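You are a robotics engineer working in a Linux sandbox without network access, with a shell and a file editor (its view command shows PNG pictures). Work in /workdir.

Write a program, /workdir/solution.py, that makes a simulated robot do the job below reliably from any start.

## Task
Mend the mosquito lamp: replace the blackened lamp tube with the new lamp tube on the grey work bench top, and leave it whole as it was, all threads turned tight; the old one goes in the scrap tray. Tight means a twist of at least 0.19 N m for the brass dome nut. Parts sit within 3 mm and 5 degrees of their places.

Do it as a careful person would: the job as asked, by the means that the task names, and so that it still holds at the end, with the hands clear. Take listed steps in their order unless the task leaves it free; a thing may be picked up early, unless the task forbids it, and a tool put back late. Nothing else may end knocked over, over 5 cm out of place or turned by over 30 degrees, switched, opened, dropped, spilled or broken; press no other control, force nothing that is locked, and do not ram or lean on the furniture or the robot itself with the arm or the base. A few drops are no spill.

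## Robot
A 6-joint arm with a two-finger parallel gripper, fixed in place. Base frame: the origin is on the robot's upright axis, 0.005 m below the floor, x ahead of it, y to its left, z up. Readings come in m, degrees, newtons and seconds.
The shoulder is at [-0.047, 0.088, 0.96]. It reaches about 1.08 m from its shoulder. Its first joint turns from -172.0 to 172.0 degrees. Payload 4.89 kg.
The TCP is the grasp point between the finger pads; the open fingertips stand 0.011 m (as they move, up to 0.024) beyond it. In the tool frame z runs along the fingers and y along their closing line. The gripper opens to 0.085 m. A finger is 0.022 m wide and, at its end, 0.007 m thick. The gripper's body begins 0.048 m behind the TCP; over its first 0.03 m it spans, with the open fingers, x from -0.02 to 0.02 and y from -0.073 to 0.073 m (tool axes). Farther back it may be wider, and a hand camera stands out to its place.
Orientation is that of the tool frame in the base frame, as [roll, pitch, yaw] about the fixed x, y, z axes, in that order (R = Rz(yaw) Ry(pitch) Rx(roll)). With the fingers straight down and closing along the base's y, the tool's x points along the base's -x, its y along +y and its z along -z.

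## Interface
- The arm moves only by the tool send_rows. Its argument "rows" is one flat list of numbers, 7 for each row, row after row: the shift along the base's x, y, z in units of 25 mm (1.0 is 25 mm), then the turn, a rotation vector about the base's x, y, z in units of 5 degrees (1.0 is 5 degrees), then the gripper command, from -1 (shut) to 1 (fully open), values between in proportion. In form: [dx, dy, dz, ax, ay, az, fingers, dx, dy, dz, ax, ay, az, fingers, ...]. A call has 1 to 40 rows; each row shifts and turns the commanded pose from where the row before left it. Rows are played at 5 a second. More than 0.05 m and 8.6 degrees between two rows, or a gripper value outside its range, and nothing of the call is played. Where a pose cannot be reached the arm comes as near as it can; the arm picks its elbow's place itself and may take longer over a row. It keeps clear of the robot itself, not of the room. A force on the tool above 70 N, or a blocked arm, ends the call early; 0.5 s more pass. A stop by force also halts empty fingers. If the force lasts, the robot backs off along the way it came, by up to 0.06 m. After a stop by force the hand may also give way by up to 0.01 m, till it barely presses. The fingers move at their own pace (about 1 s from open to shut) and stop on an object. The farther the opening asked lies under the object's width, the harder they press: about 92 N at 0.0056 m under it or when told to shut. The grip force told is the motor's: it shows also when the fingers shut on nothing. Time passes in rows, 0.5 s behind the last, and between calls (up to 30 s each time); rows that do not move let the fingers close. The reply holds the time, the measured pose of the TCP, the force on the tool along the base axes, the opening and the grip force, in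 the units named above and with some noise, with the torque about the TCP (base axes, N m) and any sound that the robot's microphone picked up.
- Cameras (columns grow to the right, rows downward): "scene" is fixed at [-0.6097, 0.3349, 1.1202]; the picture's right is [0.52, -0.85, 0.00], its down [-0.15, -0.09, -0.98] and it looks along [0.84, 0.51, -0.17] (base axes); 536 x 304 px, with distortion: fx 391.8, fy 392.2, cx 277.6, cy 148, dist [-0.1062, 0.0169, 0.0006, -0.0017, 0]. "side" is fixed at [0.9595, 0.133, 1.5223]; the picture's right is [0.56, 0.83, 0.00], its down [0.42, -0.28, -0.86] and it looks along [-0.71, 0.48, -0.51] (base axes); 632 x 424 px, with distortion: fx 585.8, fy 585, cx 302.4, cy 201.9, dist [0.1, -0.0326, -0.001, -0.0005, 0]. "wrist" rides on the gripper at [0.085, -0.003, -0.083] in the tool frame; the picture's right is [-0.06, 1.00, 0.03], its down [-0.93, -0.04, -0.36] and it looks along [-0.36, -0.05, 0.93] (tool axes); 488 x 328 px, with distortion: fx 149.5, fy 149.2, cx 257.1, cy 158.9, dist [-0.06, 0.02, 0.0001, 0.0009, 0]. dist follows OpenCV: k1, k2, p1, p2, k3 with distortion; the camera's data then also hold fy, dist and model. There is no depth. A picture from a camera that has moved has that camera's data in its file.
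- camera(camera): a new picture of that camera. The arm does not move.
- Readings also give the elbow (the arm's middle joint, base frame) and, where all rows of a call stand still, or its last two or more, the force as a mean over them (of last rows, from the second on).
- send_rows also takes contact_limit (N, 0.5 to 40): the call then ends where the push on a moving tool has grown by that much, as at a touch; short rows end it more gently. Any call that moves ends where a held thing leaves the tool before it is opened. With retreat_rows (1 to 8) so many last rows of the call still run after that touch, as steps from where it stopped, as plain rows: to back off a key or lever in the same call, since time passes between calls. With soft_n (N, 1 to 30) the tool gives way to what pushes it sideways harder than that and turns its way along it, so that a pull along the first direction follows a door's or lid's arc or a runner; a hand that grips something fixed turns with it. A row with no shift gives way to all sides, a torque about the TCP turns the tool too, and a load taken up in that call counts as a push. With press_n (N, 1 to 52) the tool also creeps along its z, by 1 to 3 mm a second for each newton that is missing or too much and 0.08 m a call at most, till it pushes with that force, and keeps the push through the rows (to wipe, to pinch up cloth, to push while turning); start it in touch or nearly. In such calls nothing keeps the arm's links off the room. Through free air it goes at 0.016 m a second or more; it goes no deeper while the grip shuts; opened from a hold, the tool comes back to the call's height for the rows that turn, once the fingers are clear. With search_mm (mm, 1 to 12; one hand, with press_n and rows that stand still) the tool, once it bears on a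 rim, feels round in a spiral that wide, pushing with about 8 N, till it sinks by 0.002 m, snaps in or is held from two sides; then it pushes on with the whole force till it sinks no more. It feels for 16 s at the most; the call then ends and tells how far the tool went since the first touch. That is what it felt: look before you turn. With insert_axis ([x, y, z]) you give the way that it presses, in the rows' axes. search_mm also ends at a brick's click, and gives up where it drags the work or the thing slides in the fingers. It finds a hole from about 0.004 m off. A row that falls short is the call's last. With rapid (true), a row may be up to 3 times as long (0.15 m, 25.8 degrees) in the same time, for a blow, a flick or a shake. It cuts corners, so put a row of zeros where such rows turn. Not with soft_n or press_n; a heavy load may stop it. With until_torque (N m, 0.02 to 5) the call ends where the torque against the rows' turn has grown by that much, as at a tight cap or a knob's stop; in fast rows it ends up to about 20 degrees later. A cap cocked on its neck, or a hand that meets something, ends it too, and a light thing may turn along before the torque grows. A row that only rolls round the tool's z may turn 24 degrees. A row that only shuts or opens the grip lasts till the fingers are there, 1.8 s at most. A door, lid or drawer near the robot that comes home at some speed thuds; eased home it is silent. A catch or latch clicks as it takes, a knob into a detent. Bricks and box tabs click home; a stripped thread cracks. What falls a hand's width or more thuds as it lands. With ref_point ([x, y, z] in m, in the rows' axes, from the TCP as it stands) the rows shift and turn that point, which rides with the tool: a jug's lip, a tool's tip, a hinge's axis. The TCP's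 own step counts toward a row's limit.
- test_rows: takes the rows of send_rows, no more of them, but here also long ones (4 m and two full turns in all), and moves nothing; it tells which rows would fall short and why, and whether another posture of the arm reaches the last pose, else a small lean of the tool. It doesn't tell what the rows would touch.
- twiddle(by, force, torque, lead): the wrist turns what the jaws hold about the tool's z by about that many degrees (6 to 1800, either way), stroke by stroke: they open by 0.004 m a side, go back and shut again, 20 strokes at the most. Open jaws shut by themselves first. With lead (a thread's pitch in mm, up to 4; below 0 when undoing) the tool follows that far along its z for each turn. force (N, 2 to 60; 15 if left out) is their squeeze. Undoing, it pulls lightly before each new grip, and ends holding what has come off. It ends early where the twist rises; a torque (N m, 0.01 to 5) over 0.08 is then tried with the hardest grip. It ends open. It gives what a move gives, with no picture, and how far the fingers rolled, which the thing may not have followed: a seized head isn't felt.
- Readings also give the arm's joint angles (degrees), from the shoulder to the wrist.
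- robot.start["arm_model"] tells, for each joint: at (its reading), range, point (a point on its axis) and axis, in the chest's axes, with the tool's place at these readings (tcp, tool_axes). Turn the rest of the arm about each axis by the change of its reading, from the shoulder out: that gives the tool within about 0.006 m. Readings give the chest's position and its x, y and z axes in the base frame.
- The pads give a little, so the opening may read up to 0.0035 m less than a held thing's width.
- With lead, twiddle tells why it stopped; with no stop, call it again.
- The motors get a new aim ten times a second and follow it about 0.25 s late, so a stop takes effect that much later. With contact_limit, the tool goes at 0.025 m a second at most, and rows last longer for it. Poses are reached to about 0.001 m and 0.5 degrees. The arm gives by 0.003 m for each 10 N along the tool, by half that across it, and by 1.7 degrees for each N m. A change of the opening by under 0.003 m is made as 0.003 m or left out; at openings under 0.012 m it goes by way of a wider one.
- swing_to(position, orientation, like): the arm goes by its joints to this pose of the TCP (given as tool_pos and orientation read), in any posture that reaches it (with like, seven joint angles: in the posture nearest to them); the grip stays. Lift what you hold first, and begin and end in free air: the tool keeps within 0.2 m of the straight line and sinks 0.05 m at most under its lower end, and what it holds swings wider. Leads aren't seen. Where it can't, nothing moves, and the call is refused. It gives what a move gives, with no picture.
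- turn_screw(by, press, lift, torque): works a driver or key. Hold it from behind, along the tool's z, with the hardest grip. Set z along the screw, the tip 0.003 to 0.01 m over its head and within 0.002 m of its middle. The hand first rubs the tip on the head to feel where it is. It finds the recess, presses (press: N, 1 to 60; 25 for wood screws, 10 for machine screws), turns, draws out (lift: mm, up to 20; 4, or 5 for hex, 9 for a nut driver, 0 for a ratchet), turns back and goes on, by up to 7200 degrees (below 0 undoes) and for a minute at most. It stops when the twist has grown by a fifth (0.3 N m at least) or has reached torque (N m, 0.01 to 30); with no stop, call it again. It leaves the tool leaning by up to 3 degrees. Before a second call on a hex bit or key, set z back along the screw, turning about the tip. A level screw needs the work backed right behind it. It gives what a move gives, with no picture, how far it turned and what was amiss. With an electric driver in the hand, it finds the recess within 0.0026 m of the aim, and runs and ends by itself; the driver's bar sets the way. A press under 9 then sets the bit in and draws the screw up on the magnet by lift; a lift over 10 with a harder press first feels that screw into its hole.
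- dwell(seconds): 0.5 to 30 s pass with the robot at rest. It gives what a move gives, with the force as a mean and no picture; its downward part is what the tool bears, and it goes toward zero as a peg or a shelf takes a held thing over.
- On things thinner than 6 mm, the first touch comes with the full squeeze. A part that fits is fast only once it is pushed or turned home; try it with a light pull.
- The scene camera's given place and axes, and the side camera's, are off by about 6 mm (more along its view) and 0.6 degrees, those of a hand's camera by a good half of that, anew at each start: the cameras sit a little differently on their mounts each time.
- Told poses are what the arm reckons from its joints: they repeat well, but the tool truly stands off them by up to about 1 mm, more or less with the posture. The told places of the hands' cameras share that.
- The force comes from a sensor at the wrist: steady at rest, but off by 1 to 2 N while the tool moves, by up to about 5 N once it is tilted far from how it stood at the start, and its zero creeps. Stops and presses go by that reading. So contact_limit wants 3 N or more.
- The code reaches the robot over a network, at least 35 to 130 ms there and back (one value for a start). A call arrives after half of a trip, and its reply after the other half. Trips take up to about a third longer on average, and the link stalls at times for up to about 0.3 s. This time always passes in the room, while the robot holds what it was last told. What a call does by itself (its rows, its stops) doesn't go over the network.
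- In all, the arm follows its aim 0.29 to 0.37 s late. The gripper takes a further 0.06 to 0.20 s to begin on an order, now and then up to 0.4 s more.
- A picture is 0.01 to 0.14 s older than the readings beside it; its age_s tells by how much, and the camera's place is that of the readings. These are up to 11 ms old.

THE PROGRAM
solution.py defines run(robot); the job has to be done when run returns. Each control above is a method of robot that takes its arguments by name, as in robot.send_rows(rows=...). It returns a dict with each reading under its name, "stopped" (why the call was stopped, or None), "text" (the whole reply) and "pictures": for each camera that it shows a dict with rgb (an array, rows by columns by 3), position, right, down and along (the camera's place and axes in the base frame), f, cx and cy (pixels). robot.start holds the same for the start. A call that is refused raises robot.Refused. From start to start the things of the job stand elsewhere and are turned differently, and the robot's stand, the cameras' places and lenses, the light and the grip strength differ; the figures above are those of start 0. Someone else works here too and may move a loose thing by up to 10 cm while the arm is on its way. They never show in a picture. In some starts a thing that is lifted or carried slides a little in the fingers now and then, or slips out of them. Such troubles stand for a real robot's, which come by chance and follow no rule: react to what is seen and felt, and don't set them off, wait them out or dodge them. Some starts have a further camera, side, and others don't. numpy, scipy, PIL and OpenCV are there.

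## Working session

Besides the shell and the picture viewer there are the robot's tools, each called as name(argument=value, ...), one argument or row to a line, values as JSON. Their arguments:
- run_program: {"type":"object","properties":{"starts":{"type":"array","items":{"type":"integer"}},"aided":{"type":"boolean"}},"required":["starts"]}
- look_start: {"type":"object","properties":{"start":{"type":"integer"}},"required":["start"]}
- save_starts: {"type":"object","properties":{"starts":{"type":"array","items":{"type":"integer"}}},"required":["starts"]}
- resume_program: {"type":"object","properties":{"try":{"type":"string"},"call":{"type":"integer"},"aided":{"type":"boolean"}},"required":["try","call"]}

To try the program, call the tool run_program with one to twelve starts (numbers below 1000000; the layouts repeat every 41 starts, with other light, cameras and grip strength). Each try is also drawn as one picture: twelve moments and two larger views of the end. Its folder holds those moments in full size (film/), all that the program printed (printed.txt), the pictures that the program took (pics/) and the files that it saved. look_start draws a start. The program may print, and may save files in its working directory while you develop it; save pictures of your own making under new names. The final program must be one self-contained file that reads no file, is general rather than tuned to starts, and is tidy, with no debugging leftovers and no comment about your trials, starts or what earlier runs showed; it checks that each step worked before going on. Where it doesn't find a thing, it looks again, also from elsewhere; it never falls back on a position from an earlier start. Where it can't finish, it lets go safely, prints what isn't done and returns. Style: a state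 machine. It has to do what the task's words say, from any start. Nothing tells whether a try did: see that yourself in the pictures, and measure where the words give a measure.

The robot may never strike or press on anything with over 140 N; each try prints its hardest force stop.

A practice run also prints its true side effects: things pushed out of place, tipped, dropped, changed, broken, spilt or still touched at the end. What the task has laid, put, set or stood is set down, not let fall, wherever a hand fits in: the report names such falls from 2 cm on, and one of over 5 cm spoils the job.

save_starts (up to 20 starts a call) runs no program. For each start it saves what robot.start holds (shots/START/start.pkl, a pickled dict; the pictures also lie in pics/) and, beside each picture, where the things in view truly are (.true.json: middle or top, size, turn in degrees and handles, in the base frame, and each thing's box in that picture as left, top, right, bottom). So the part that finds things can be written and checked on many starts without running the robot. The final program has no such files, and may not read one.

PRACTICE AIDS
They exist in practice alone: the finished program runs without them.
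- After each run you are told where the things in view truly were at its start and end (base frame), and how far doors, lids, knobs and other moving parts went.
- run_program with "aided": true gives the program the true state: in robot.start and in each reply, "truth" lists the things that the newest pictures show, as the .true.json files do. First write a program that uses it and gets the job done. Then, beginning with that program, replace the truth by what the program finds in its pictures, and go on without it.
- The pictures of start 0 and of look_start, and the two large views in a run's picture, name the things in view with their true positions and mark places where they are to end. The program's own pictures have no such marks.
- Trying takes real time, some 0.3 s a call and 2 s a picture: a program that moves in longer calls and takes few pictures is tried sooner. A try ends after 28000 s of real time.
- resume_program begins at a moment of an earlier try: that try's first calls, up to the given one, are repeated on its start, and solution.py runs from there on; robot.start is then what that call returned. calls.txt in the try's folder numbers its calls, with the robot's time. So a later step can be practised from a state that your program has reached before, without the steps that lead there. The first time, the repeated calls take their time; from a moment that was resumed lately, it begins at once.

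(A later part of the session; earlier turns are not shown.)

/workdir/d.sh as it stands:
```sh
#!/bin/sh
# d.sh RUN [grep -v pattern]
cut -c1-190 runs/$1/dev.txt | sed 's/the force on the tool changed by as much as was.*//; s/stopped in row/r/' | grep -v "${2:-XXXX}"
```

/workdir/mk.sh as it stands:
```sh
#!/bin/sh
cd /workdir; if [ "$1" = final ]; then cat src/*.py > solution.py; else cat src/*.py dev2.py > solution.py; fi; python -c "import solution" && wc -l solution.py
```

```bash
cd /workdir && for r in 013_start9 016_start46 022_start52 022_start57 024_start57 028_start57; do echo == $r; grep -B3 -A3 "slipped\|leaves the tool\|left the" runs/$r/dev.txt | cut -c1-200 | head -16; done; grep "heard" runs/*/dev.txt | cut -c1-220
```

```text
== 013_start9
 510.4 #219   recognise cage pic 40 2 0.71/0.87@0 0.45/0.49@23 0.43/0.48@18 0.43/0.57@20 ERR[0.2 -0.5 -1.1] yaw -0.0 tilt 0.0/0
 518.1 #222   confirm cage pic 41 0.71/0.89@0 d [-0.1 0.1] 0.2 ERR[0.1 -0.4 -1.1] yaw 0.2 tilt 0.0/0
 528.3 #226   close cage gap-w 0.0 16.9 [ 0.16  0.72 -0.21] j6 -4
 533.3 #229       stop stopped in row 6: the held thing left the tool; the commanded pose is  [0.5, 0.6, -0.1] z 0.2338 ['heard: thud']
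 535.2 #229 PRINT fit_cage: the cage slipped out
 535.2 #229 STATE recover
 535.2 #230       stop  [0.7, 0.3, 0.1] z 0.2338 ['heard: thud']
 547.7 #236   recognise cage pic 43 2 0.40/0.19@0 0.34/0.44@17 0.31/0.25@18 0.31/0.40@27 NONE
== 016_start46
 446.5 #205   confirm scrap tray pic 34 0.75 0.75/0.93@0 0.58/0.85@28 d [-0.4 0.5] -0.0 ERR[-0.3 -1.5 -2.0] yaw -0.3 tilt 0.0/0
 454.9 #207       stop stopped in row 17: the force on the tool changed by as much as was ask [0.7, 0.0, 0.7] z 0.0972 
 458.9 #207     touch True bottom 8.8
 458.9 #208       stop stopped in row 25: the held thing left the tool; the commanded pose is [-0.6, 0.6, 1.0] z 0.0340 
 470.3 #210 STATE scrap_old_tube
 478.0 #214   recognise scrap tray pic 36 2 0.88/0.82@0 0.52/0.65@27 0.47/0.53@33 0.36/0.24@32 ERR[0.3 -1.9 -2.0] yaw -0.2 tilt 0.0/0
 484.7 #218   cover 0.23
== 022_start52
 389.0 #179   confirm scrap tray pic 33 0.64 0.67/0.14@0 0.50/0.09@26 d [0.7 0.5] 0.7 ERR[0.8 -2.2 0.6] yaw 0.6 tilt 0.0/0
 397.4 #181       stop stopped in row 18: the force on the tool changed by as much as was ask [1.1, 0.3, -0.7] z 0.0975 
 401.6 #181     touch True bottom 8.4
 401.6 #182       stop stopped in row 24: the held thing left the tool; the commanded pose is [0.7, 0.2, 2.8] z 0.0404 
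 412.9 #185 STATE scrap_old_tube
 421.0 #189   recognise scrap tray pic 35 2 0.82/0.82@0 0.50/0.56@28 0.47/0.58@29 0.32/0.26@24 ERR[0.4 -2.7 0.6] yaw -0.2 tilt 0.0/0
 427.4 #193   cover 0.24
== 022_start57
 363.9 #165   confirm scrap tray pic 34 0.77 0.77/0.86@0 0.60/0.90@22 d [-0.7 0.4] -0.1 ERR[-3.8 -1.5 -0.7] yaw 0.1 tilt 0.0/0
 372.1 #167       stop stopped in row 18: the force on the tool changed by as much as was ask [0.5, -0.6, 0.3] z 0.0962 
 376.3 #167     touch True bottom 7.6
 376.3 #168       stop stopped in row 25: the held thing left the tool; the commanded pose is [-0.2, -0.4, 0.1] z 0.0333 
 386.7 #170 STATE scrap_old_tube
 393.6 #174   recognise scrap tray pic 36 2 0.77/0.86@0 0.67/0.88@15 0.50/0.91@16 0.41/0.46@17 ERR[-3.4 -1.9 -0.7] yaw 0.1 tilt 0.0/0
 399.9 #178   cover 0.07
== 024_start57
 367.2 #168   confirm scrap tray pic 33 0.70 0.73/0.94@0 0.55/0.91@22 d [-0.3 0.5] 0.6 ERR[-3.5 -1.3 -0.8] yaw 0.7 tilt 0.0/0
 376.0 #170       stop stopped in row 14: the force on the tool changed by as much as was ask [0.8, -0.9, 0.3] z 0.0962 
 379.3 #170     touch True bottom 7.7
 379.3 #171       stop stopped in row 25: the held thing left the tool; the commanded pose is [-0.3, -0.1, 0.4] z 0.0330 
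 390.3 #173 STATE scrap_old_tube
 397.1 #177   recognise scrap tray pic 35 2 0.79/0.87@0 0.67/0.88@15 0.57/0.90@13 0.41/0.47@17 ERR[-3.2 -1.9 -0.8] yaw 0.2 tilt 0.0/0
 397.1 #177   cover 0.12
== 028_start57
 377.4 #174   confirm scrap tray pic 33 0.72 0.73/0.92@0 0.54/0.91@21 d [-0.4 0.4] -0.3 ERR[-3.6 -1.5 -0.7] yaw -0.1 tilt 0.0/0
 386.3 #176       stop stopped in row 14: the force on the tool changed by as much as was ask [0.6, -0.9, 0.6] z 0.0960 
 389.7 #176     touch True bottom 8.0
 389.7 #177       stop stopped in row 25: the held thing left the tool; the commanded pose is [-0.4, -0.1, 0.0] z 0.0334 
 400.1 #179 STATE scrap_old_tube
 406.9 #183   recognise scrap tray pic 35 2 0.78/0.86@0 0.68/0.88@15 0.55/0.90@15 0.40/0.46@17 ERR[-3.1 -1.8 -0.7] yaw 0.2 tilt 0.0/0
 406.9 #183   cover 0.12
runs/013_start12/dev.txt: 962.5 #446       stop  [1.2, 0.1, 0.3] z 0.2912 ['heard: thud']
runs/013_start13/dev.txt: 802.2 #349       stop  [1.2, 0.7, 0.4] z 0.2939 ['heard: crash, thud']
runs/013_start9/dev.txt: 533.3 #229       stop stopped in row 6: the held thing left the tool; the commanded pose is  [0.5, 0.6, -0.1] z 0.2338 ['heard: thud']
runs/013_start9/dev.txt: 535.2 #230       stop  [0.7, 0.3, 0.1] z 0.2338 ['heard: thud']
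```

```bash
cd /workdir && ls -d runs/*_start9; ./d.sh 015_start9 | grep "study\|close\|PRINT" | cut -c1-170; echo; ./d.sh 013_start9 | grep "study\|close\|PRINT\|END" | cut -c1-260 | head -20
```

```text
runs/007_start9
runs/010_start9
runs/011_start9
runs/013_start9
runs/014_start9
runs/015_start9
 269.8 #130   study dome nut pic 20 0.71 0.71 0.29 0.26 0.27 0.20 0.18 ERR[0.3 -0.0 -0.2] yaw 0.0 tilt 0.1/0 
 305.2 #144   close roof gap-w -0.0 16.2 [ 0.09 -0.13  0.  ] j6 0
 315.7 #149   study roof pic 23 0.79 0.80 0.80 0.18 0.18 0.17 0.15 ERR[-0.3 -0.2 -1.5] yaw 0.1 tilt 0.4/0 
 353.4 #161   close cage gap-w 0.1 17.3 [ 0.77  0.24 -0.12] j6 -90
 365.4 #166   study cage pic 26 0.88 0.72 0.72 0.56 0.56 0.54 0.50 ERR[1.0 -0.6 -1.5] yaw -0.1 tilt 0.2/0 
 419.7 #188   close blackened tube gap-w -0.1 20.9 [0.63 0.45 0.13] j6 88
 429.0 #192   study blackened tube pic 33 0.77 0.70 0.66 0.64 0.55 0.54 0.52 ERR[0.4 -0.2 -1.2] yaw -0.4 tilt 25.2/25 
 481.8 #209   close new tube gap-w -0.1 20.8 [0.55 0.42 0.25] j6 71
 493.6 #213   study new tube pic 37 0.81 0.81 0.72 0.52 0.52 0.54 0.54 ERR[0.4 0.2 -0.1] yaw -0.6 tilt 0.2/0 
 501.2 #215   study new tube pic 38 0.73 0.75 0.52 0.49 0.49 0.49 0.41 ERR[0.7 0.0 -0.7] yaw -0.7 tilt 0.2/0 
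 544.1 #235   close cage gap-w 0.1 15.9 [ 0.57 -0.33 -0.07] j6 -4
 556.0 #240   study cage pic 43 0.82 0.82 0.82 0.58 0.58 0.55 0.51 ERR[0.3 0.2 -1.2] yaw -0.3 tilt 0.1/0 
 563.8 #242   study cage pic 44 0.80 0.80 0.51 0.58 0.58 0.57 0.54 ERR[0.2 -0.7 -1.4] yaw -0.4 tilt 0.1/0 
 604.9 #260   close roof gap-w -0.0 20.9 [0.3  0.5  0.52] j6 2
 616.1 #265   study roof pic 49 0.78 0.78 0.78 0.18 0.25 0.25 0.24 ERR[0.4 -0.6 -0.5] yaw 0.5 tilt 0.3/0 
 619.4 #267   study roof pic 50 0.81 0.80 0.80 0.47 0.19 0.33 0.33 ERR[0.6 -0.5 -0.8] yaw 0.5 tilt 0.3/0 
 661.4 #283   close dome nut gap-w 0.2 16.4 [ 0.58  0.45 -0.01] j6 9
 672.0 #288   study dome nut pic 55 0.66 0.49 0.38 0.34 0.31 0.29 0.27 ERR[0.3 -0.8 -1.6] yaw 0.0 tilt 0.2/0 
 674.9 #290   study dome nut pic 56 0.68 0.65 0.34 0.44 0.47 0.35 0.35 ERR[0.1 -0.6 -1.5] yaw 0.0 tilt 0.2/0 

 265.8 #127   study dome nut pic 19 0.68 0.68 0.29 0.22 ERR[0.4 0.2 -0.4] yaw 0.0 tilt 0.3/0 SLID [0.3 -0.1 1.7] [0.0 0.2 -0.0] -> ERR[0.4 -0.1 -2.1] yaw 0.0 tilt 0.5/0
 296.9 #138   close roof gap-w -0.1 20.3 [-0.02  0.24 -0.19] j6 -0
 306.0 #142   study roof pic 22 0.82 0.83 0.82 0.77 ERR[-0.1 -0.4 -1.0] yaw 0.2 tilt 0.1/0 
 340.9 #153   close cage gap-w 0.0 16.3 [0.49 0.42 0.19] j6 -90
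 351.7 #157   study cage pic 25 0.50 0.86 0.86 0.51 ERR[0.7 -0.4 10.3] yaw 0.1 tilt 0.3/1 SLID [-1.0 -0.5 12.9] [0.4 -0.4 0.1] -> ERR[1.3 0.0 -2.6] yaw -0.0 tilt 0.8/1
 405.0 #179   close blackened tube gap-w -0.1 20.9 [0.57 0.22 0.15] j6 88
 414.5 #183   study blackened tube pic 32 0.78 0.77 0.68 0.71 ERR[0.6 -0.3 -0.9] yaw -0.6 tilt 24.7/25 
 468.6 #201   close new tube gap-w -0.1 20.9 [ 0.23  0.74 -0.03] j6 71
 480.4 #205   study new tube pic 36 0.81 0.81 0.72 0.66 ERR[0.9 -0.1 -1.0] yaw -0.4 tilt 0.2/1 
 487.7 #207   study new tube pic 37 0.76 0.76 0.57 0.68 ERR[0.8 0.0 -1.0] yaw -0.5 tilt 0.2/1 
 528.3 #226   close cage gap-w 0.0 16.9 [ 0.16  0.72 -0.21] j6 -4
 535.2 #229 PRINT fit_cage: the cage slipped out
 587.6 #260 PRINT fit_cage: the cage is not to be found
 655.1 #295 PRINT fit_cage: the cage is not to be found
 723.4 #330 PRINT fit_cage: the cage is not to be found
 802.2 #369 PRINT fit_cage: the cage is not to be found
 867.5 #404 PRINT fit_cage: the cage is not to be found
 874.3 #406 PRINT Not done: blackened tube in the scrap tray; new tube fitted; lamp built up and nut tight
 874.3 #408 END [('p base', [0.107, 0.641, 0.813], -16.0, 0), ('p tube', [0.128, 0.635, 0.802], -17.0, 0), ('p tube', [0.087, 0.647, 0.802], -16.0, 0), ('p cage', [0.631, 0.377, 0.022], -89.
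```

```bash
cd /workdir && ./mk.sh && sed -n '/def tighten_nut/,/def inspect/p' solution.py | head -24
```

```text
1772 solution.py
    def tighten_nut(self):
        """The nut has to bear the twist twice. The hand bears down more if the lamp turns, less if the pads slip."""
        scene, press, least, borne = self.scene, 16.0, 4.0, []
        for twist in [TIGHT] * 4 + [TIGHT_ENOUGH] * 3:
            yaw = scene.base.pose.yaw
            bore = self.wrench.tighten(twist, press)
            borne += [twist] * bore
            scene.locate(scene.base)
            if len(borne) == 2:
                self.twist = min(borne)
                return self.inspect
            if abs(wrap(scene.base.pose.yaw - yaw)) > 3:
                press = least = min(press + 10, 40)
            elif not bore:
                press = max(press - 8, least)
        raise Trouble("the nut does not get tight")

    def inspect(self):
```

run_program(
  starts=[30,71,29,84,85,86,87,88,89,90,92,93],
  aided=true,
)

```text
start 30: the program ran to its end; ended at 1025 s after 463 calls; force stops 0; side effects: none; picture: runs/031_start30/film.png
truly, at the start (base frame, m): mosquito lamp base middle [0.129, 0.748, 0.823], turned 18.0 degrees; lamp tube middle [-0.062, 0.94, 0.793], turned -46.0 degrees; lamp tube middle [0.109, 0.742, 0.812], turned 18.0 degrees; lamp cage middle [0.129, 0.748, 0.818], turned 18.0 degrees; lamp roof middle [0.129, 0.748, 0.876], turned 18.0 degrees; brass dome nut middle [0.129, 0.748, 0.897], turned -80.0 degrees; blackened lamp tube middle [0.149, 0.755, 0.812], turned 18.0 degrees; scrap tray top [0.258, 0.876, 0.752], turned -2.0 degrees
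truly, at the end (base frame, m): mosquito lamp base middle [0.129, 0.748, 0.823], turned 18.0 degrees; lamp tube middle [0.149, 0.755, 0.812], turned 18.0 degrees; lamp tube middle [0.109, 0.742, 0.812], turned 18.0 degrees; lamp cage middle [0.129, 0.748, 0.818], turned 19.0 degrees; lamp roof middle [0.13, 0.749, 0.876], turned 20.0 degrees; brass dome nut middle [0.129, 0.748, 0.896], turned 55.0 degrees; blackened lamp tube middle [0.253, 0.876, 0.759], turned 178.0 degrees; scrap tray top [0.258, 0.876, 0.752], turned -2.0 degrees; scrap tray middle [0.258, 0.876, 0.762], turned -2.0 degrees; lamp leaflet middle [0.118, 1.093, 0.881], turned -3.0 degrees
The lamp is mended; its nut took a twist of 0.30 N m.

start 71: the program ran to its end; ended at 1002 s after 460 calls; force stops 0; side effects: none; picture: runs/031_start71/film.png
truly, at the start (base frame, m): mosquito lamp base middle [0.129, 0.748, 0.823], turned 18.0 degrees; lamp tube middle [-0.062, 0.94, 0.793], turned -46.0 degrees; lamp tube middle [0.109, 0.742, 0.812], turned 18.0 degrees; lamp cage middle [0.129, 0.748, 0.818], turned 18.0 degrees; lamp roof middle [0.129, 0.748, 0.876], turned 18.0 degrees; brass dome nut middle [0.129, 0.748, 0.897], turned -80.0 degrees; blackened lamp tube middle [0.149, 0.755, 0.812], turned 18.0 degrees; scrap tray top [0.258, 0.876, 0.752], turned -2.0 degrees
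truly, at the end (base frame, m): mosquito lamp base middle [0.129, 0.748, 0.823], turned 19.0 degrees; lamp tube middle [0.149, 0.755, 0.812], turned 19.0 degrees; lamp tube middle [0.109, 0.742, 0.812], turned 19.0 degrees; lamp cage middle [0.13, 0.748, 0.818], turned 19.0 degrees; lamp roof middle [0.129, 0.748, 0.876], turned 21.0 degrees; brass dome nut middle [0.129, 0.748, 0.896], turned 28.0 degrees; blackened lamp tube middle [0.254, 0.874, 0.759], turned 178.0 degrees; scrap tray top [0.26, 0.875, 0.752], turned -2.0 degrees; scrap tray middle [0.26, 0.875, 0.762], turned -2.0 degrees; lamp leaflet middle [0.118, 1.093, 0.881], turned -3.0 degrees
The lamp is mended; its nut took a twist of 0.30 N m.

start 29: the program ran to its end; ended at 1065 s after 521 calls; force stops 0; side effects: none; picture: runs/031_start29/film.png
truly, at the start (base frame, m): mosquito lamp base middle [0.395, 0.476, 0.814], turned -66.0 degrees; lamp tube middle [0.446, 0.647, 0.784], turned 111.0 degrees; lamp tube middle [0.386, 0.495, 0.802], turned -66.0 degrees; lamp cage middle [0.395, 0.476, 0.808], turned -66.0 degrees; lamp roof middle [0.395, 0.476, 0.866], turned -66.0 degrees; brass dome nut middle [0.395, 0.476, 0.887], turned -66.0 degrees; blackened lamp tube middle [0.404, 0.457, 0.802], turned -66.0 degrees; scrap tray top [0.544, 0.63, 0.742], turned 49.0 degrees; tennis ball middle [0.167, 0.648, 0.775], turned -10.0 degrees; brown lost property dish middle [0.167, 0.648, 0.751], turned -10.0 degrees
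truly, at the end (base frame, m): mosquito lamp base middle [0.395, 0.476, 0.814], turned -66.0 degrees; lamp tube middle [0.404, 0.456, 0.802], turned 115.0 degrees; lamp tube middle [0.386, 0.496, 0.802], turned -66.0 degrees; lamp cage middle [0.395, 0.475, 0.808], turned -65.0 degrees; lamp roof middle [0.395, 0.476, 0.866], turned -66.0 degrees; brass dome nut middle [0.395, 0.476, 0.887], turned 26.0 degrees; blackened lamp tube middle [0.547, 0.636, 0.749], turned 35.0 degrees; scrap tray top [0.537, 0.626, 0.742], turned 48.0 degrees; scrap tray middle [0.537, 0.626, 0.753], turned 48.0 degrees; tennis ball middle [0.167, 0.648, 0.775], turned -10.0 degrees; brown lost property dish middle [0.167, 0.648, 0.751], turned -10.0 degrees
The lamp is mended; its nut took a twist of 0.30 N m.

start 84: the program ran to its end; ended at 1011 s after 479 calls; force stops 0; side effects: none; picture: runs/031_start84/film.png
truly, at the start (base frame, m): mosquito lamp base middle [0.129, 0.628, 0.819], turned -8.0 degrees; lamp tube middle [0.188, 0.722, 0.788], turned -169.0 degrees; lamp tube middle [0.107, 0.631, 0.807], turned -8.0 degrees; lamp cage middle [0.129, 0.628, 0.814], turned -8.0 degrees; lamp roof middle [0.129, 0.628, 0.874], turned -8.0 degrees; brass dome nut middle [0.129, 0.628, 0.896], turned -8.0 degrees; blackened lamp tube middle [0.151, 0.625, 0.807], turned -8.0 degrees; scrap tray top [0.28, 0.775, 0.744], turned -21.0 degrees
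truly, at the end (base frame, m): mosquito lamp base middle [0.129, 0.628, 0.819], turned -8.0 degrees; lamp tube middle [0.152, 0.625, 0.807], turned -8.0 degrees; lamp tube middle [0.107, 0.631, 0.807], turned -8.0 degrees; lamp cage middle [0.129, 0.628, 0.814], turned -7.0 degrees; lamp roof middle [0.129, 0.627, 0.874], turned -7.0 degrees; brass dome nut middle [0.129, 0.628, 0.896], turned 14.0 degrees; blackened lamp tube middle [0.277, 0.776, 0.751], turned 159.0 degrees; scrap tray top [0.281, 0.775, 0.744], turned -21.0 degrees; scrap tray middle [0.281, 0.775, 0.753], turned -21.0 degrees
The lamp is mended; its nut took a twist of 0.30 N m.

start 85: the program ran to its end; ended at 948 s after 443 calls; force stops 0; side effects: none; picture: runs/031_start85/film.png
truly, at the start (base frame, m): mosquito lamp base middle [0.476, 0.749, 0.819], turned -74.0 degrees; lamp tube middle [0.279, 0.852, 0.787], turned 78.0 degrees; lamp tube middle [0.469, 0.771, 0.806], turned -74.0 degrees; lamp cage middle [0.476, 0.749, 0.813], turned -74.0 degrees; lamp roof middle [0.476, 0.749, 0.875], turned -74.0 degrees; brass dome nut middle [0.476, 0.749, 0.899], turned 86.0 degrees; blackened lamp tube middle [0.482, 0.727, 0.806], turned -74.0 degrees; scrap tray top [0.626, 0.629, 0.742], turned -37.0 degrees
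truly, at the end (base frame, m): mosquito lamp base middle [0.475, 0.749, 0.819], turned -73.0 degrees; lamp tube middle [0.483, 0.727, 0.806], turned 108.0 degrees; lamp tube middle [0.468, 0.771, 0.806], turned -73.0 degrees; lamp cage middle [0.475, 0.748, 0.813], turned -73.0 degrees; lamp roof middle [0.474, 0.749, 0.875], turned -72.0 degrees; brass dome nut middle [0.475, 0.749, 0.897], turned -67.0 degrees; blackened lamp tube middle [0.623, 0.63, 0.749], turned -36.0 degrees; scrap tray top [0.626, 0.629, 0.742], turned -37.0 degrees; lamp leaflet middle [0.608, 0.987, 0.861], turned -44.0 degrees; scrap tray middle [0.626, 0.629, 0.752], turned -37.0 degrees; tennis ball middle [0.16, 0.762, 0.775], turned 28.0 degrees
The lamp is mended; its nut took a twist of 0.30 N m.

start 86: the program ran to its end; ended at 945 s after 438 calls; force stops 0; side effects: none; picture: runs/031_start86/film.png
truly, at the start (base frame, m): mosquito lamp base middle [0.284, 0.589, 0.815], turned -16.0 degrees; lamp tube middle [0.483, 0.686, 0.783], turned -137.0 degrees; lamp tube middle [0.262, 0.595, 0.802], turned -16.0 degrees; lamp cage middle [0.284, 0.589, 0.809], turned -16.0 degrees; lamp roof middle [0.284, 0.589, 0.871], turned -16.0 degrees; brass dome nut middle [0.284, 0.589, 0.893], turned -131.0 degrees; blackened lamp tube middle [0.306, 0.583, 0.802], turned -16.0 degrees; scrap tray top [0.317, 0.745, 0.738], turned -117.0 degrees; tennis ball middle [0.061, 0.768, 0.771], turned 22.0 degrees; brown lost property dish middle [0.061, 0.768, 0.747], turned 22.0 degrees
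truly, at the end (base frame, m): mosquito lamp base middle [0.284, 0.589, 0.815], turned -16.0 degrees; lamp tube middle [0.306, 0.582, 0.802], turned -17.0 degrees; lamp tube middle [0.262, 0.595, 0.802], turned -16.0 degrees; lamp cage middle [0.284, 0.589, 0.809], turned -16.0 degrees; lamp roof middle [0.283, 0.589, 0.871], turned -15.0 degrees; brass dome nut middle [0.284, 0.589, 0.893], turned -67.0 degrees; blackened lamp tube middle [0.316, 0.741, 0.746], turned -116.0 degrees; scrap tray top [0.317, 0.745, 0.738], turned -117.0 degrees; scrap tray middle [0.317, 0.745, 0.749], turned -117.0 degrees; tennis ball middle [0.061, 0.768, 0.771], turned 22.0 degrees; brown lost property dish middle [0.061, 0.768, 0.747], turned 22.0 degrees; lamp leaflet middle [0.437, 0.937, 0.875], turned -34.0 degrees
The lamp is mended; its nut took a twist of 0.30 N m.

start 87: the program ran to its end; ended at 1054 s after 504 calls; force stops 0; side effects: none; picture: runs/031_start87/film.png
truly, at the start (base frame, m): mosquito lamp base middle [0.415, 0.675, 0.819], turned -19.0 degrees; lamp tube middle [0.323, 0.791, 0.787], turned -130.0 degrees; lamp tube middle [0.394, 0.682, 0.806], turned -19.0 degrees; lamp cage middle [0.415, 0.675, 0.813], turned -19.0 degrees; lamp roof middle [0.415, 0.675, 0.874], turned -19.0 degrees; brass dome nut middle [0.415, 0.675, 0.896], turned -19.0 degrees; blackened lamp tube middle [0.436, 0.667, 0.806], turned -19.0 degrees; scrap tray top [0.581, 0.564, 0.743], turned -51.0 degrees; tennis ball middle [0.166, 0.769, 0.776], turned -14.0 degrees; brown lost property dish middle [0.166, 0.769, 0.751], turned -14.0 degrees; thumb nut middle [0.048, 0.813, 0.749], turned -31.0 degrees
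truly, at the end (base frame, m): mosquito lamp base middle [0.415, 0.675, 0.819], turned -19.0 degrees; lamp tube middle [0.437, 0.668, 0.806], turned -19.0 degrees; lamp tube middle [0.394, 0.682, 0.806], turned -19.0 degrees; lamp cage middle [0.415, 0.676, 0.813], turned -19.0 degrees; lamp roof middle [0.415, 0.675, 0.874], turned -21.0 degrees; brass dome nut middle [0.415, 0.675, 0.896], turned 36.0 degrees; blackened lamp tube middle [0.586, 0.558, 0.75], turned 129.0 degrees; scrap tray top [0.581, 0.564, 0.743], turned -51.0 degrees; lamp leaflet middle [0.542, 0.896, 0.867], turned -51.0 degrees; scrap tray middle [0.581, 0.564, 0.754], turned -51.0 degrees; tennis ball middle [0.166, 0.769, 0.776], turned -14.0 degrees; brown lost property dish middle [0.166, 0.769, 0.751], turned -14.0 degrees; yellow pump head middle [0.178, 0.863, 0.749], turned -60.0 degrees; pink pump middle [0.184, 0.966, 0.798], turned -37.0 degrees
fit_roof: the roof is not where it was
The lamp is mended; its nut took a twist of 0.30 N m.

start 88: the program ran to its end; ended at 1006 s after 454 calls; force stops 0; side effects: none; picture: runs/031_start88/film.png
truly, at the start (base frame, m): mosquito lamp base middle [0.315, 0.667, 0.824], turned -28.0 degrees; lamp tube middle [0.196, 0.904, 0.792], turned -124.0 degrees; lamp tube middle [0.295, 0.678, 0.811], turned -28.0 degrees; lamp cage middle [0.315, 0.667, 0.818], turned -28.0 degrees; lamp roof middle [0.315, 0.667, 0.879], turned -28.0 degrees; brass dome nut middle [0.315, 0.667, 0.903], turned -50.0 degrees; blackened lamp tube middle [0.335, 0.657, 0.811], turned -28.0 degrees; scrap tray top [0.353, 0.841, 0.748], turned -10.0 degrees
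truly, at the end (base frame, m): mosquito lamp base middle [0.315, 0.667, 0.824], turned -28.0 degrees; lamp tube middle [0.335, 0.657, 0.811], turned -28.0 degrees; lamp tube middle [0.295, 0.678, 0.811], turned -28.0 degrees; lamp cage middle [0.316, 0.668, 0.818], turned -28.0 degrees; lamp roof middle [0.315, 0.667, 0.879], turned -28.0 degrees; brass dome nut middle [0.315, 0.667, 0.901], turned -2.0 degrees; blackened lamp tube middle [0.347, 0.841, 0.755], turned -9.0 degrees; scrap tray top [0.354, 0.841, 0.748], turned -10.0 degrees; scrap tray middle [0.354, 0.841, 0.758], turned -10.0 degrees
The lamp is mended; its nut took a twist of 0.30 N m.

start 89: the program ran to its end; ended at 1160 s after 561 calls; force stops 0; side effects: none; picture: runs/031_start89/film.png
truly, at the start (base frame, m): mosquito lamp base middle [0.205, 0.613, 0.826], turned 12.0 degrees; lamp tube middle [0.058, 0.835, 0.794], turned -34.0 degrees; lamp tube middle [0.183, 0.608, 0.814], turned 12.0 degrees; lamp cage middle [0.205, 0.613, 0.821], turned 12.0 degrees; lamp roof middle [0.205, 0.613, 0.882], turned 12.0 degrees; brass dome nut middle [0.205, 0.613, 0.904], turned 148.0 degrees; blackened lamp tube middle [0.227, 0.617, 0.814], turned 12.0 degrees; scrap tray top [0.257, 0.788, 0.75], turned 139.0 degrees
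truly, at the end (base frame, m): mosquito lamp base middle [0.205, 0.613, 0.826], turned 12.0 degrees; lamp tube middle [0.227, 0.617, 0.814], turned 11.0 degrees; lamp tube middle [0.183, 0.608, 0.814], turned 12.0 degrees; lamp cage middle [0.204, 0.613, 0.821], turned 12.0 degrees; lamp roof middle [0.204, 0.614, 0.882], turned 13.0 degrees; brass dome nut middle [0.205, 0.613, 0.904], turned -79.0 degrees; blackened lamp tube middle [0.255, 0.791, 0.758], turned -41.0 degrees; scrap tray top [0.257, 0.788, 0.75], turned 139.0 degrees; scrap tray middle [0.257, 0.788, 0.761], turned 139.0 degrees; tennis ball middle [-0.08, 0.705, 0.783], turned -7.0 degrees; brown lost property dish middle [-0.08, 0.705, 0.758], turned -7.0 degrees
The lamp is mended; its nut took a twist of 0.30 N m.

start 90: the program ran to its end; ended at 960 s after 446 calls; force stops 0; side effects: none; picture: runs/031_start90/film.png
truly, at the start (base frame, m): mosquito lamp base middle [0.368, 0.547, 0.816], turned -74.0 degrees; lamp tube middle [0.265, 0.691, 0.784], turned -174.0 degrees; lamp tube middle [0.362, 0.569, 0.803], turned -74.0 degrees; lamp cage middle [0.368, 0.547, 0.81], turned -74.0 degrees; lamp roof middle [0.368, 0.547, 0.871], turned -74.0 degrees; brass dome nut middle [0.368, 0.547, 0.893], turned -74.0 degrees; blackened lamp tube middle [0.374, 0.526, 0.803], turned -74.0 degrees; scrap tray top [0.485, 0.436, 0.74], turned -113.0 degrees; tennis ball middle [0.192, 0.639, 0.773], turned -62.0 degrees; thumb nut middle [0.035, 0.768, 0.746], turned -40.0 degrees; brown lost property dish middle [0.192, 0.639, 0.748], turned -62.0 degrees; thumb nut middle [-0.004, 0.833, 0.746], turned -58.0 degrees; teal pump head middle [0.072, 0.844,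 0.747], turned -75.0 degrees; yellow pump head middle [0.189, 0.795, 0.747], turned -18.0 degrees
truly, at the end (base frame, m): mosquito lamp base middle [0.368, 0.547, 0.816], turned -74.0 degrees; lamp tube middle [0.375, 0.526, 0.803], turned -75.0 degrees; lamp tube middle [0.362, 0.569, 0.803], turned -74.0 degrees; lamp cage middle [0.368, 0.547, 0.81], turned -74.0 degrees; lamp roof middle [0.368, 0.547, 0.871], turned -74.0 degrees; brass dome nut middle [0.368, 0.547, 0.893], turned -140.0 degrees; blackened lamp tube middle [0.482, 0.43, 0.747], turned 67.0 degrees; scrap tray top [0.486, 0.437, 0.74], turned -113.0 degrees; tennis ball middle [0.192, 0.639, 0.773], turned -62.0 degrees; lamp leaflet middle [0.553, 0.725, 0.862], turned -26.0 degrees; scrap tray middle [0.486, 0.437, 0.75], turned -113.0 degrees; brown lost property dish middle [0.192, 0.639, 0.748], turned -62.0 degrees; pink pump middle [0.234, 0.885, 0.797], turned -40.0 degrees; yellow pump head middle [0.189, 0.795, 0.747], turned -18.0 degrees
The lamp is mended; its nut took a twist of 0.30 N m.

start 92: the program ran to its end; ended at 971 s after 445 calls; force stops 0; side effects: none; picture: runs/031_start92/film.png
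truly, at the start (base frame, m): mosquito lamp base middle [0.03, 0.697, 0.809], turned 22.0 degrees; lamp tube middle [-0.302, 0.758, 0.779], turned 106.0 degrees; lamp tube middle [0.01, 0.689, 0.797], turned 22.0 degrees; lamp cage middle [0.03, 0.697, 0.804], turned 22.0 degrees; lamp roof middle [0.03, 0.697, 0.861], turned 22.0 degrees; brass dome nut middle [0.03, 0.697, 0.882], turned -101.0 degrees; blackened lamp tube middle [0.05, 0.705, 0.797], turned 22.0 degrees; scrap tray top [0.176, 0.823, 0.737], turned -5.0 degrees; scrap tray middle [0.176, 0.823, 0.747], turned -5.0 degrees
truly, at the end (base frame, m): mosquito lamp base middle [0.03, 0.697, 0.809], turned 22.0 degrees; lamp tube middle [0.05, 0.704, 0.797], turned -159.0 degrees; lamp tube middle [0.01, 0.689, 0.797], turned 22.0 degrees; lamp cage middle [0.029, 0.696, 0.804], turned 21.0 degrees; lamp roof middle [0.029, 0.697, 0.861], turned 23.0 degrees; brass dome nut middle [0.03, 0.697, 0.882], turned -66.0 degrees; blackened lamp tube middle [0.171, 0.824, 0.744], turned 175.0 degrees; scrap tray top [0.177, 0.823, 0.737], turned -5.0 degrees; scrap tray middle [0.177, 0.823, 0.747], turned -5.0 degrees; tennis ball middle [-0.216, 0.663, 0.77], turned -4.0 degrees; brown lost property dish middle [-0.216, 0.663, 0.746], turned -4.0 degrees; lamp leaflet middle [0.024, 1.057, 0.874], turned 6.0 degrees
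The lamp is mended; its nut took a twist of 0.30 N m.

start 93: the program ran to its end; ended at 970 s after 464 calls; force stops 0; side effects: none; picture: runs/031_start93/film.png
truly, at the start (base frame, m): mosquito lamp base middle [0.507, 0.658, 0.818], turned -45.0 degrees; lamp tube middle [0.552, 0.532, 0.786], turned 33.0 degrees; lamp tube middle [0.491, 0.674, 0.806], turned -45.0 degrees; lamp cage middle [0.507, 0.658, 0.813], turned -45.0 degrees; lamp roof middle [0.507, 0.658, 0.874], turned -45.0 degrees; brass dome nut middle [0.507, 0.658, 0.896], turned -45.0 degrees; blackened lamp tube middle [0.523, 0.641, 0.806], turned -45.0 degrees; scrap tray top [0.677, 0.543, 0.741], turned -42.0 degrees
truly, at the end (base frame, m): mosquito lamp base middle [0.507, 0.658, 0.818], turned -45.0 degrees; lamp tube middle [0.523, 0.641, 0.806], turned 135.0 degrees; lamp tube middle [0.491, 0.674, 0.806], turned -45.0 degrees; lamp cage middle [0.508, 0.658, 0.813], turned -45.0 degrees; lamp roof middle [0.508, 0.658, 0.874], turned -45.0 degrees; brass dome nut middle [0.507, 0.658, 0.896], turned -135.0 degrees; blackened lamp tube middle [0.68, 0.54, 0.749], turned 138.0 degrees; scrap tray top [0.677, 0.543, 0.741], turned -42.0 degrees; lamp leaflet middle [0.671, 0.826, 0.864], turned -26.0 degrees; scrap tray middle [0.677, 0.543, 0.751], turned -42.0 degrees; tennis ball middle [0.251, 0.707, 0.774], turned -72.0 degrees; brown lost property dish middle [0.251, 0.707, 0.75], turned -72.0 degrees; pink pump middle [0.284, 0.959, 0.8], turned -40.0 degrees
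The lamp is mended; its nut took a twist of 0.30 N m.
```

```bash
cd /workdir && python st.py '031_*' m | cut -c1-260; ./d.sh 031_start29 | sed -n '/STATE scrap_old/,/STATE fit_new/p' | cut -c1-170
```

```text
031_start29 scrap_old_tube[0,0] c0.00 slid:tube[-0.0,0.0,0.0] c0.30 slid:tube[0.0,0.0,0.0] s:new_tube slid:cage[-1.0,-0.3,6.7] s:cage slid:roof[-0.0,0.0,0.0] (102) T=F (99) T=T (95) T=T (92)
031_start30 scrap_old_tube[0,0] c0.00 c0.24 s:roof (48) T=T (38) T=T (37)
031_start71 scrap_old_tube[0,0] c0.00 c0.21 (16) T=T (11) T=T (9)
031_start84 scrap_old_tube[0,0] c0.00 c0.23 (35) T=T (25) T=T (22)
031_start85 scrap_old_tube[0,0] c0.00 c0.23 slid:tube[-0.0,-0.0,0.0] slid:cage[-1.7,-0.1,29.8] s:cage (20) T=T (10) T=T (6)
031_start86 scrap_old_tube[0,0] c0.00 c0.30 (-38) T=T (-52) T=T (-51)
031_start87 scrap_old_tube[0,0] roof[0,1] c0.00 c0.21 s:new_tube <fit_roof: the roof is not where it was> (61) T=T (57) T=T (55)
   moved lamp roof 52 fit_roof [-0.042 -0.044  0.   ]
031_start88 scrap_old_tube[0,0] c0.00 c0.19 (41) T=T (32) T=T (26)
031_start89 scrap_old_tube[0,0] roof[2] c0.00 c0.28 s:new_tube s:roof (-79) T=F (-79) T=F (-84) T=T (-88) T=T (-91)
031_start90 scrap_old_tube[0,0] c0.00 c0.33 slid:tube[-0.0,0.0,0.0] s:new_tube (-54) T=T (-62) T=T (-66)
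031_start92 scrap_old_tube[0,0] c0.00 c0.22 s:new_tube slid:cage[-0.6,0.3,2.4] (-74) T=T (-84) T=T (-88)
031_start93 scrap_old_tube[0,0] c0.00 c0.24 slid:cage[-1.7,-0.1,2.5] (-85) T=T (-89) T=T (-90)
 424.2 #196 STATE scrap_old_tube
 432.1 #200   recognise scrap tray pic 31 2 0.86/0.96@0 0.46/0.67@25 0.45/0.80@27 0.40/0.58@22 ERR[-0.4 -1.8 -0.6] yaw -0.3 tilt 0.0/0
 432.1 #200   cover 0.00
 440.5 #203   confirm lamp base pic 32 0.69 0.69/0.22@0 0.46/0.24@27 d [-0.1 -0.2] -0.0 ERR[-0.2 0.0 -0.3] yaw -0.7 tilt 0.0/0
 452.6 #210   close blackened tube gap-w -0.2 18.0 [-0.1  -0.03  0.23] j6 -75
 462.7 #214   study blackened tube pic 33 0.68 0.71 0.72 0.69 0.54 0.50 0.47 0.47 ERR[0.2 0.2 1.5] yaw -8.9 tilt 17.2/17 SLID [-0.0 0.0 0.0] [-0.0 -0.1 -7.6] -> ERR[0.2 0
 462.7 #214   confirm scrap tray pic 33 0.69 0.69/0.94@0 0.48/0.00@27 d [0.1 0.4] -0.2 ERR[-0.3 -1.4 -0.6] yaw -0.5 tilt 0.0/0
 472.7 #217       stop r 13: 
 475.9 #217     touch True bottom 9.0
 475.9 #218       stop r 23: the held thing left the tool; the commanded pose is [-0.4, -0.3, 0.5] z 0.0404 
 486.1 #220 STATE scrap_old_tube
 493.7 #224   recognise scrap tray pic 35 2 0.86/0.91@0 0.50/0.66@22 0.50/0.71@29 0.34/0.34@29 ERR[0.4 -1.1 -0.6] yaw -0.1 tilt 0.0/0
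 493.7 #224   cover 0.30
 493.7 #224 STATE fit_new_tube
```

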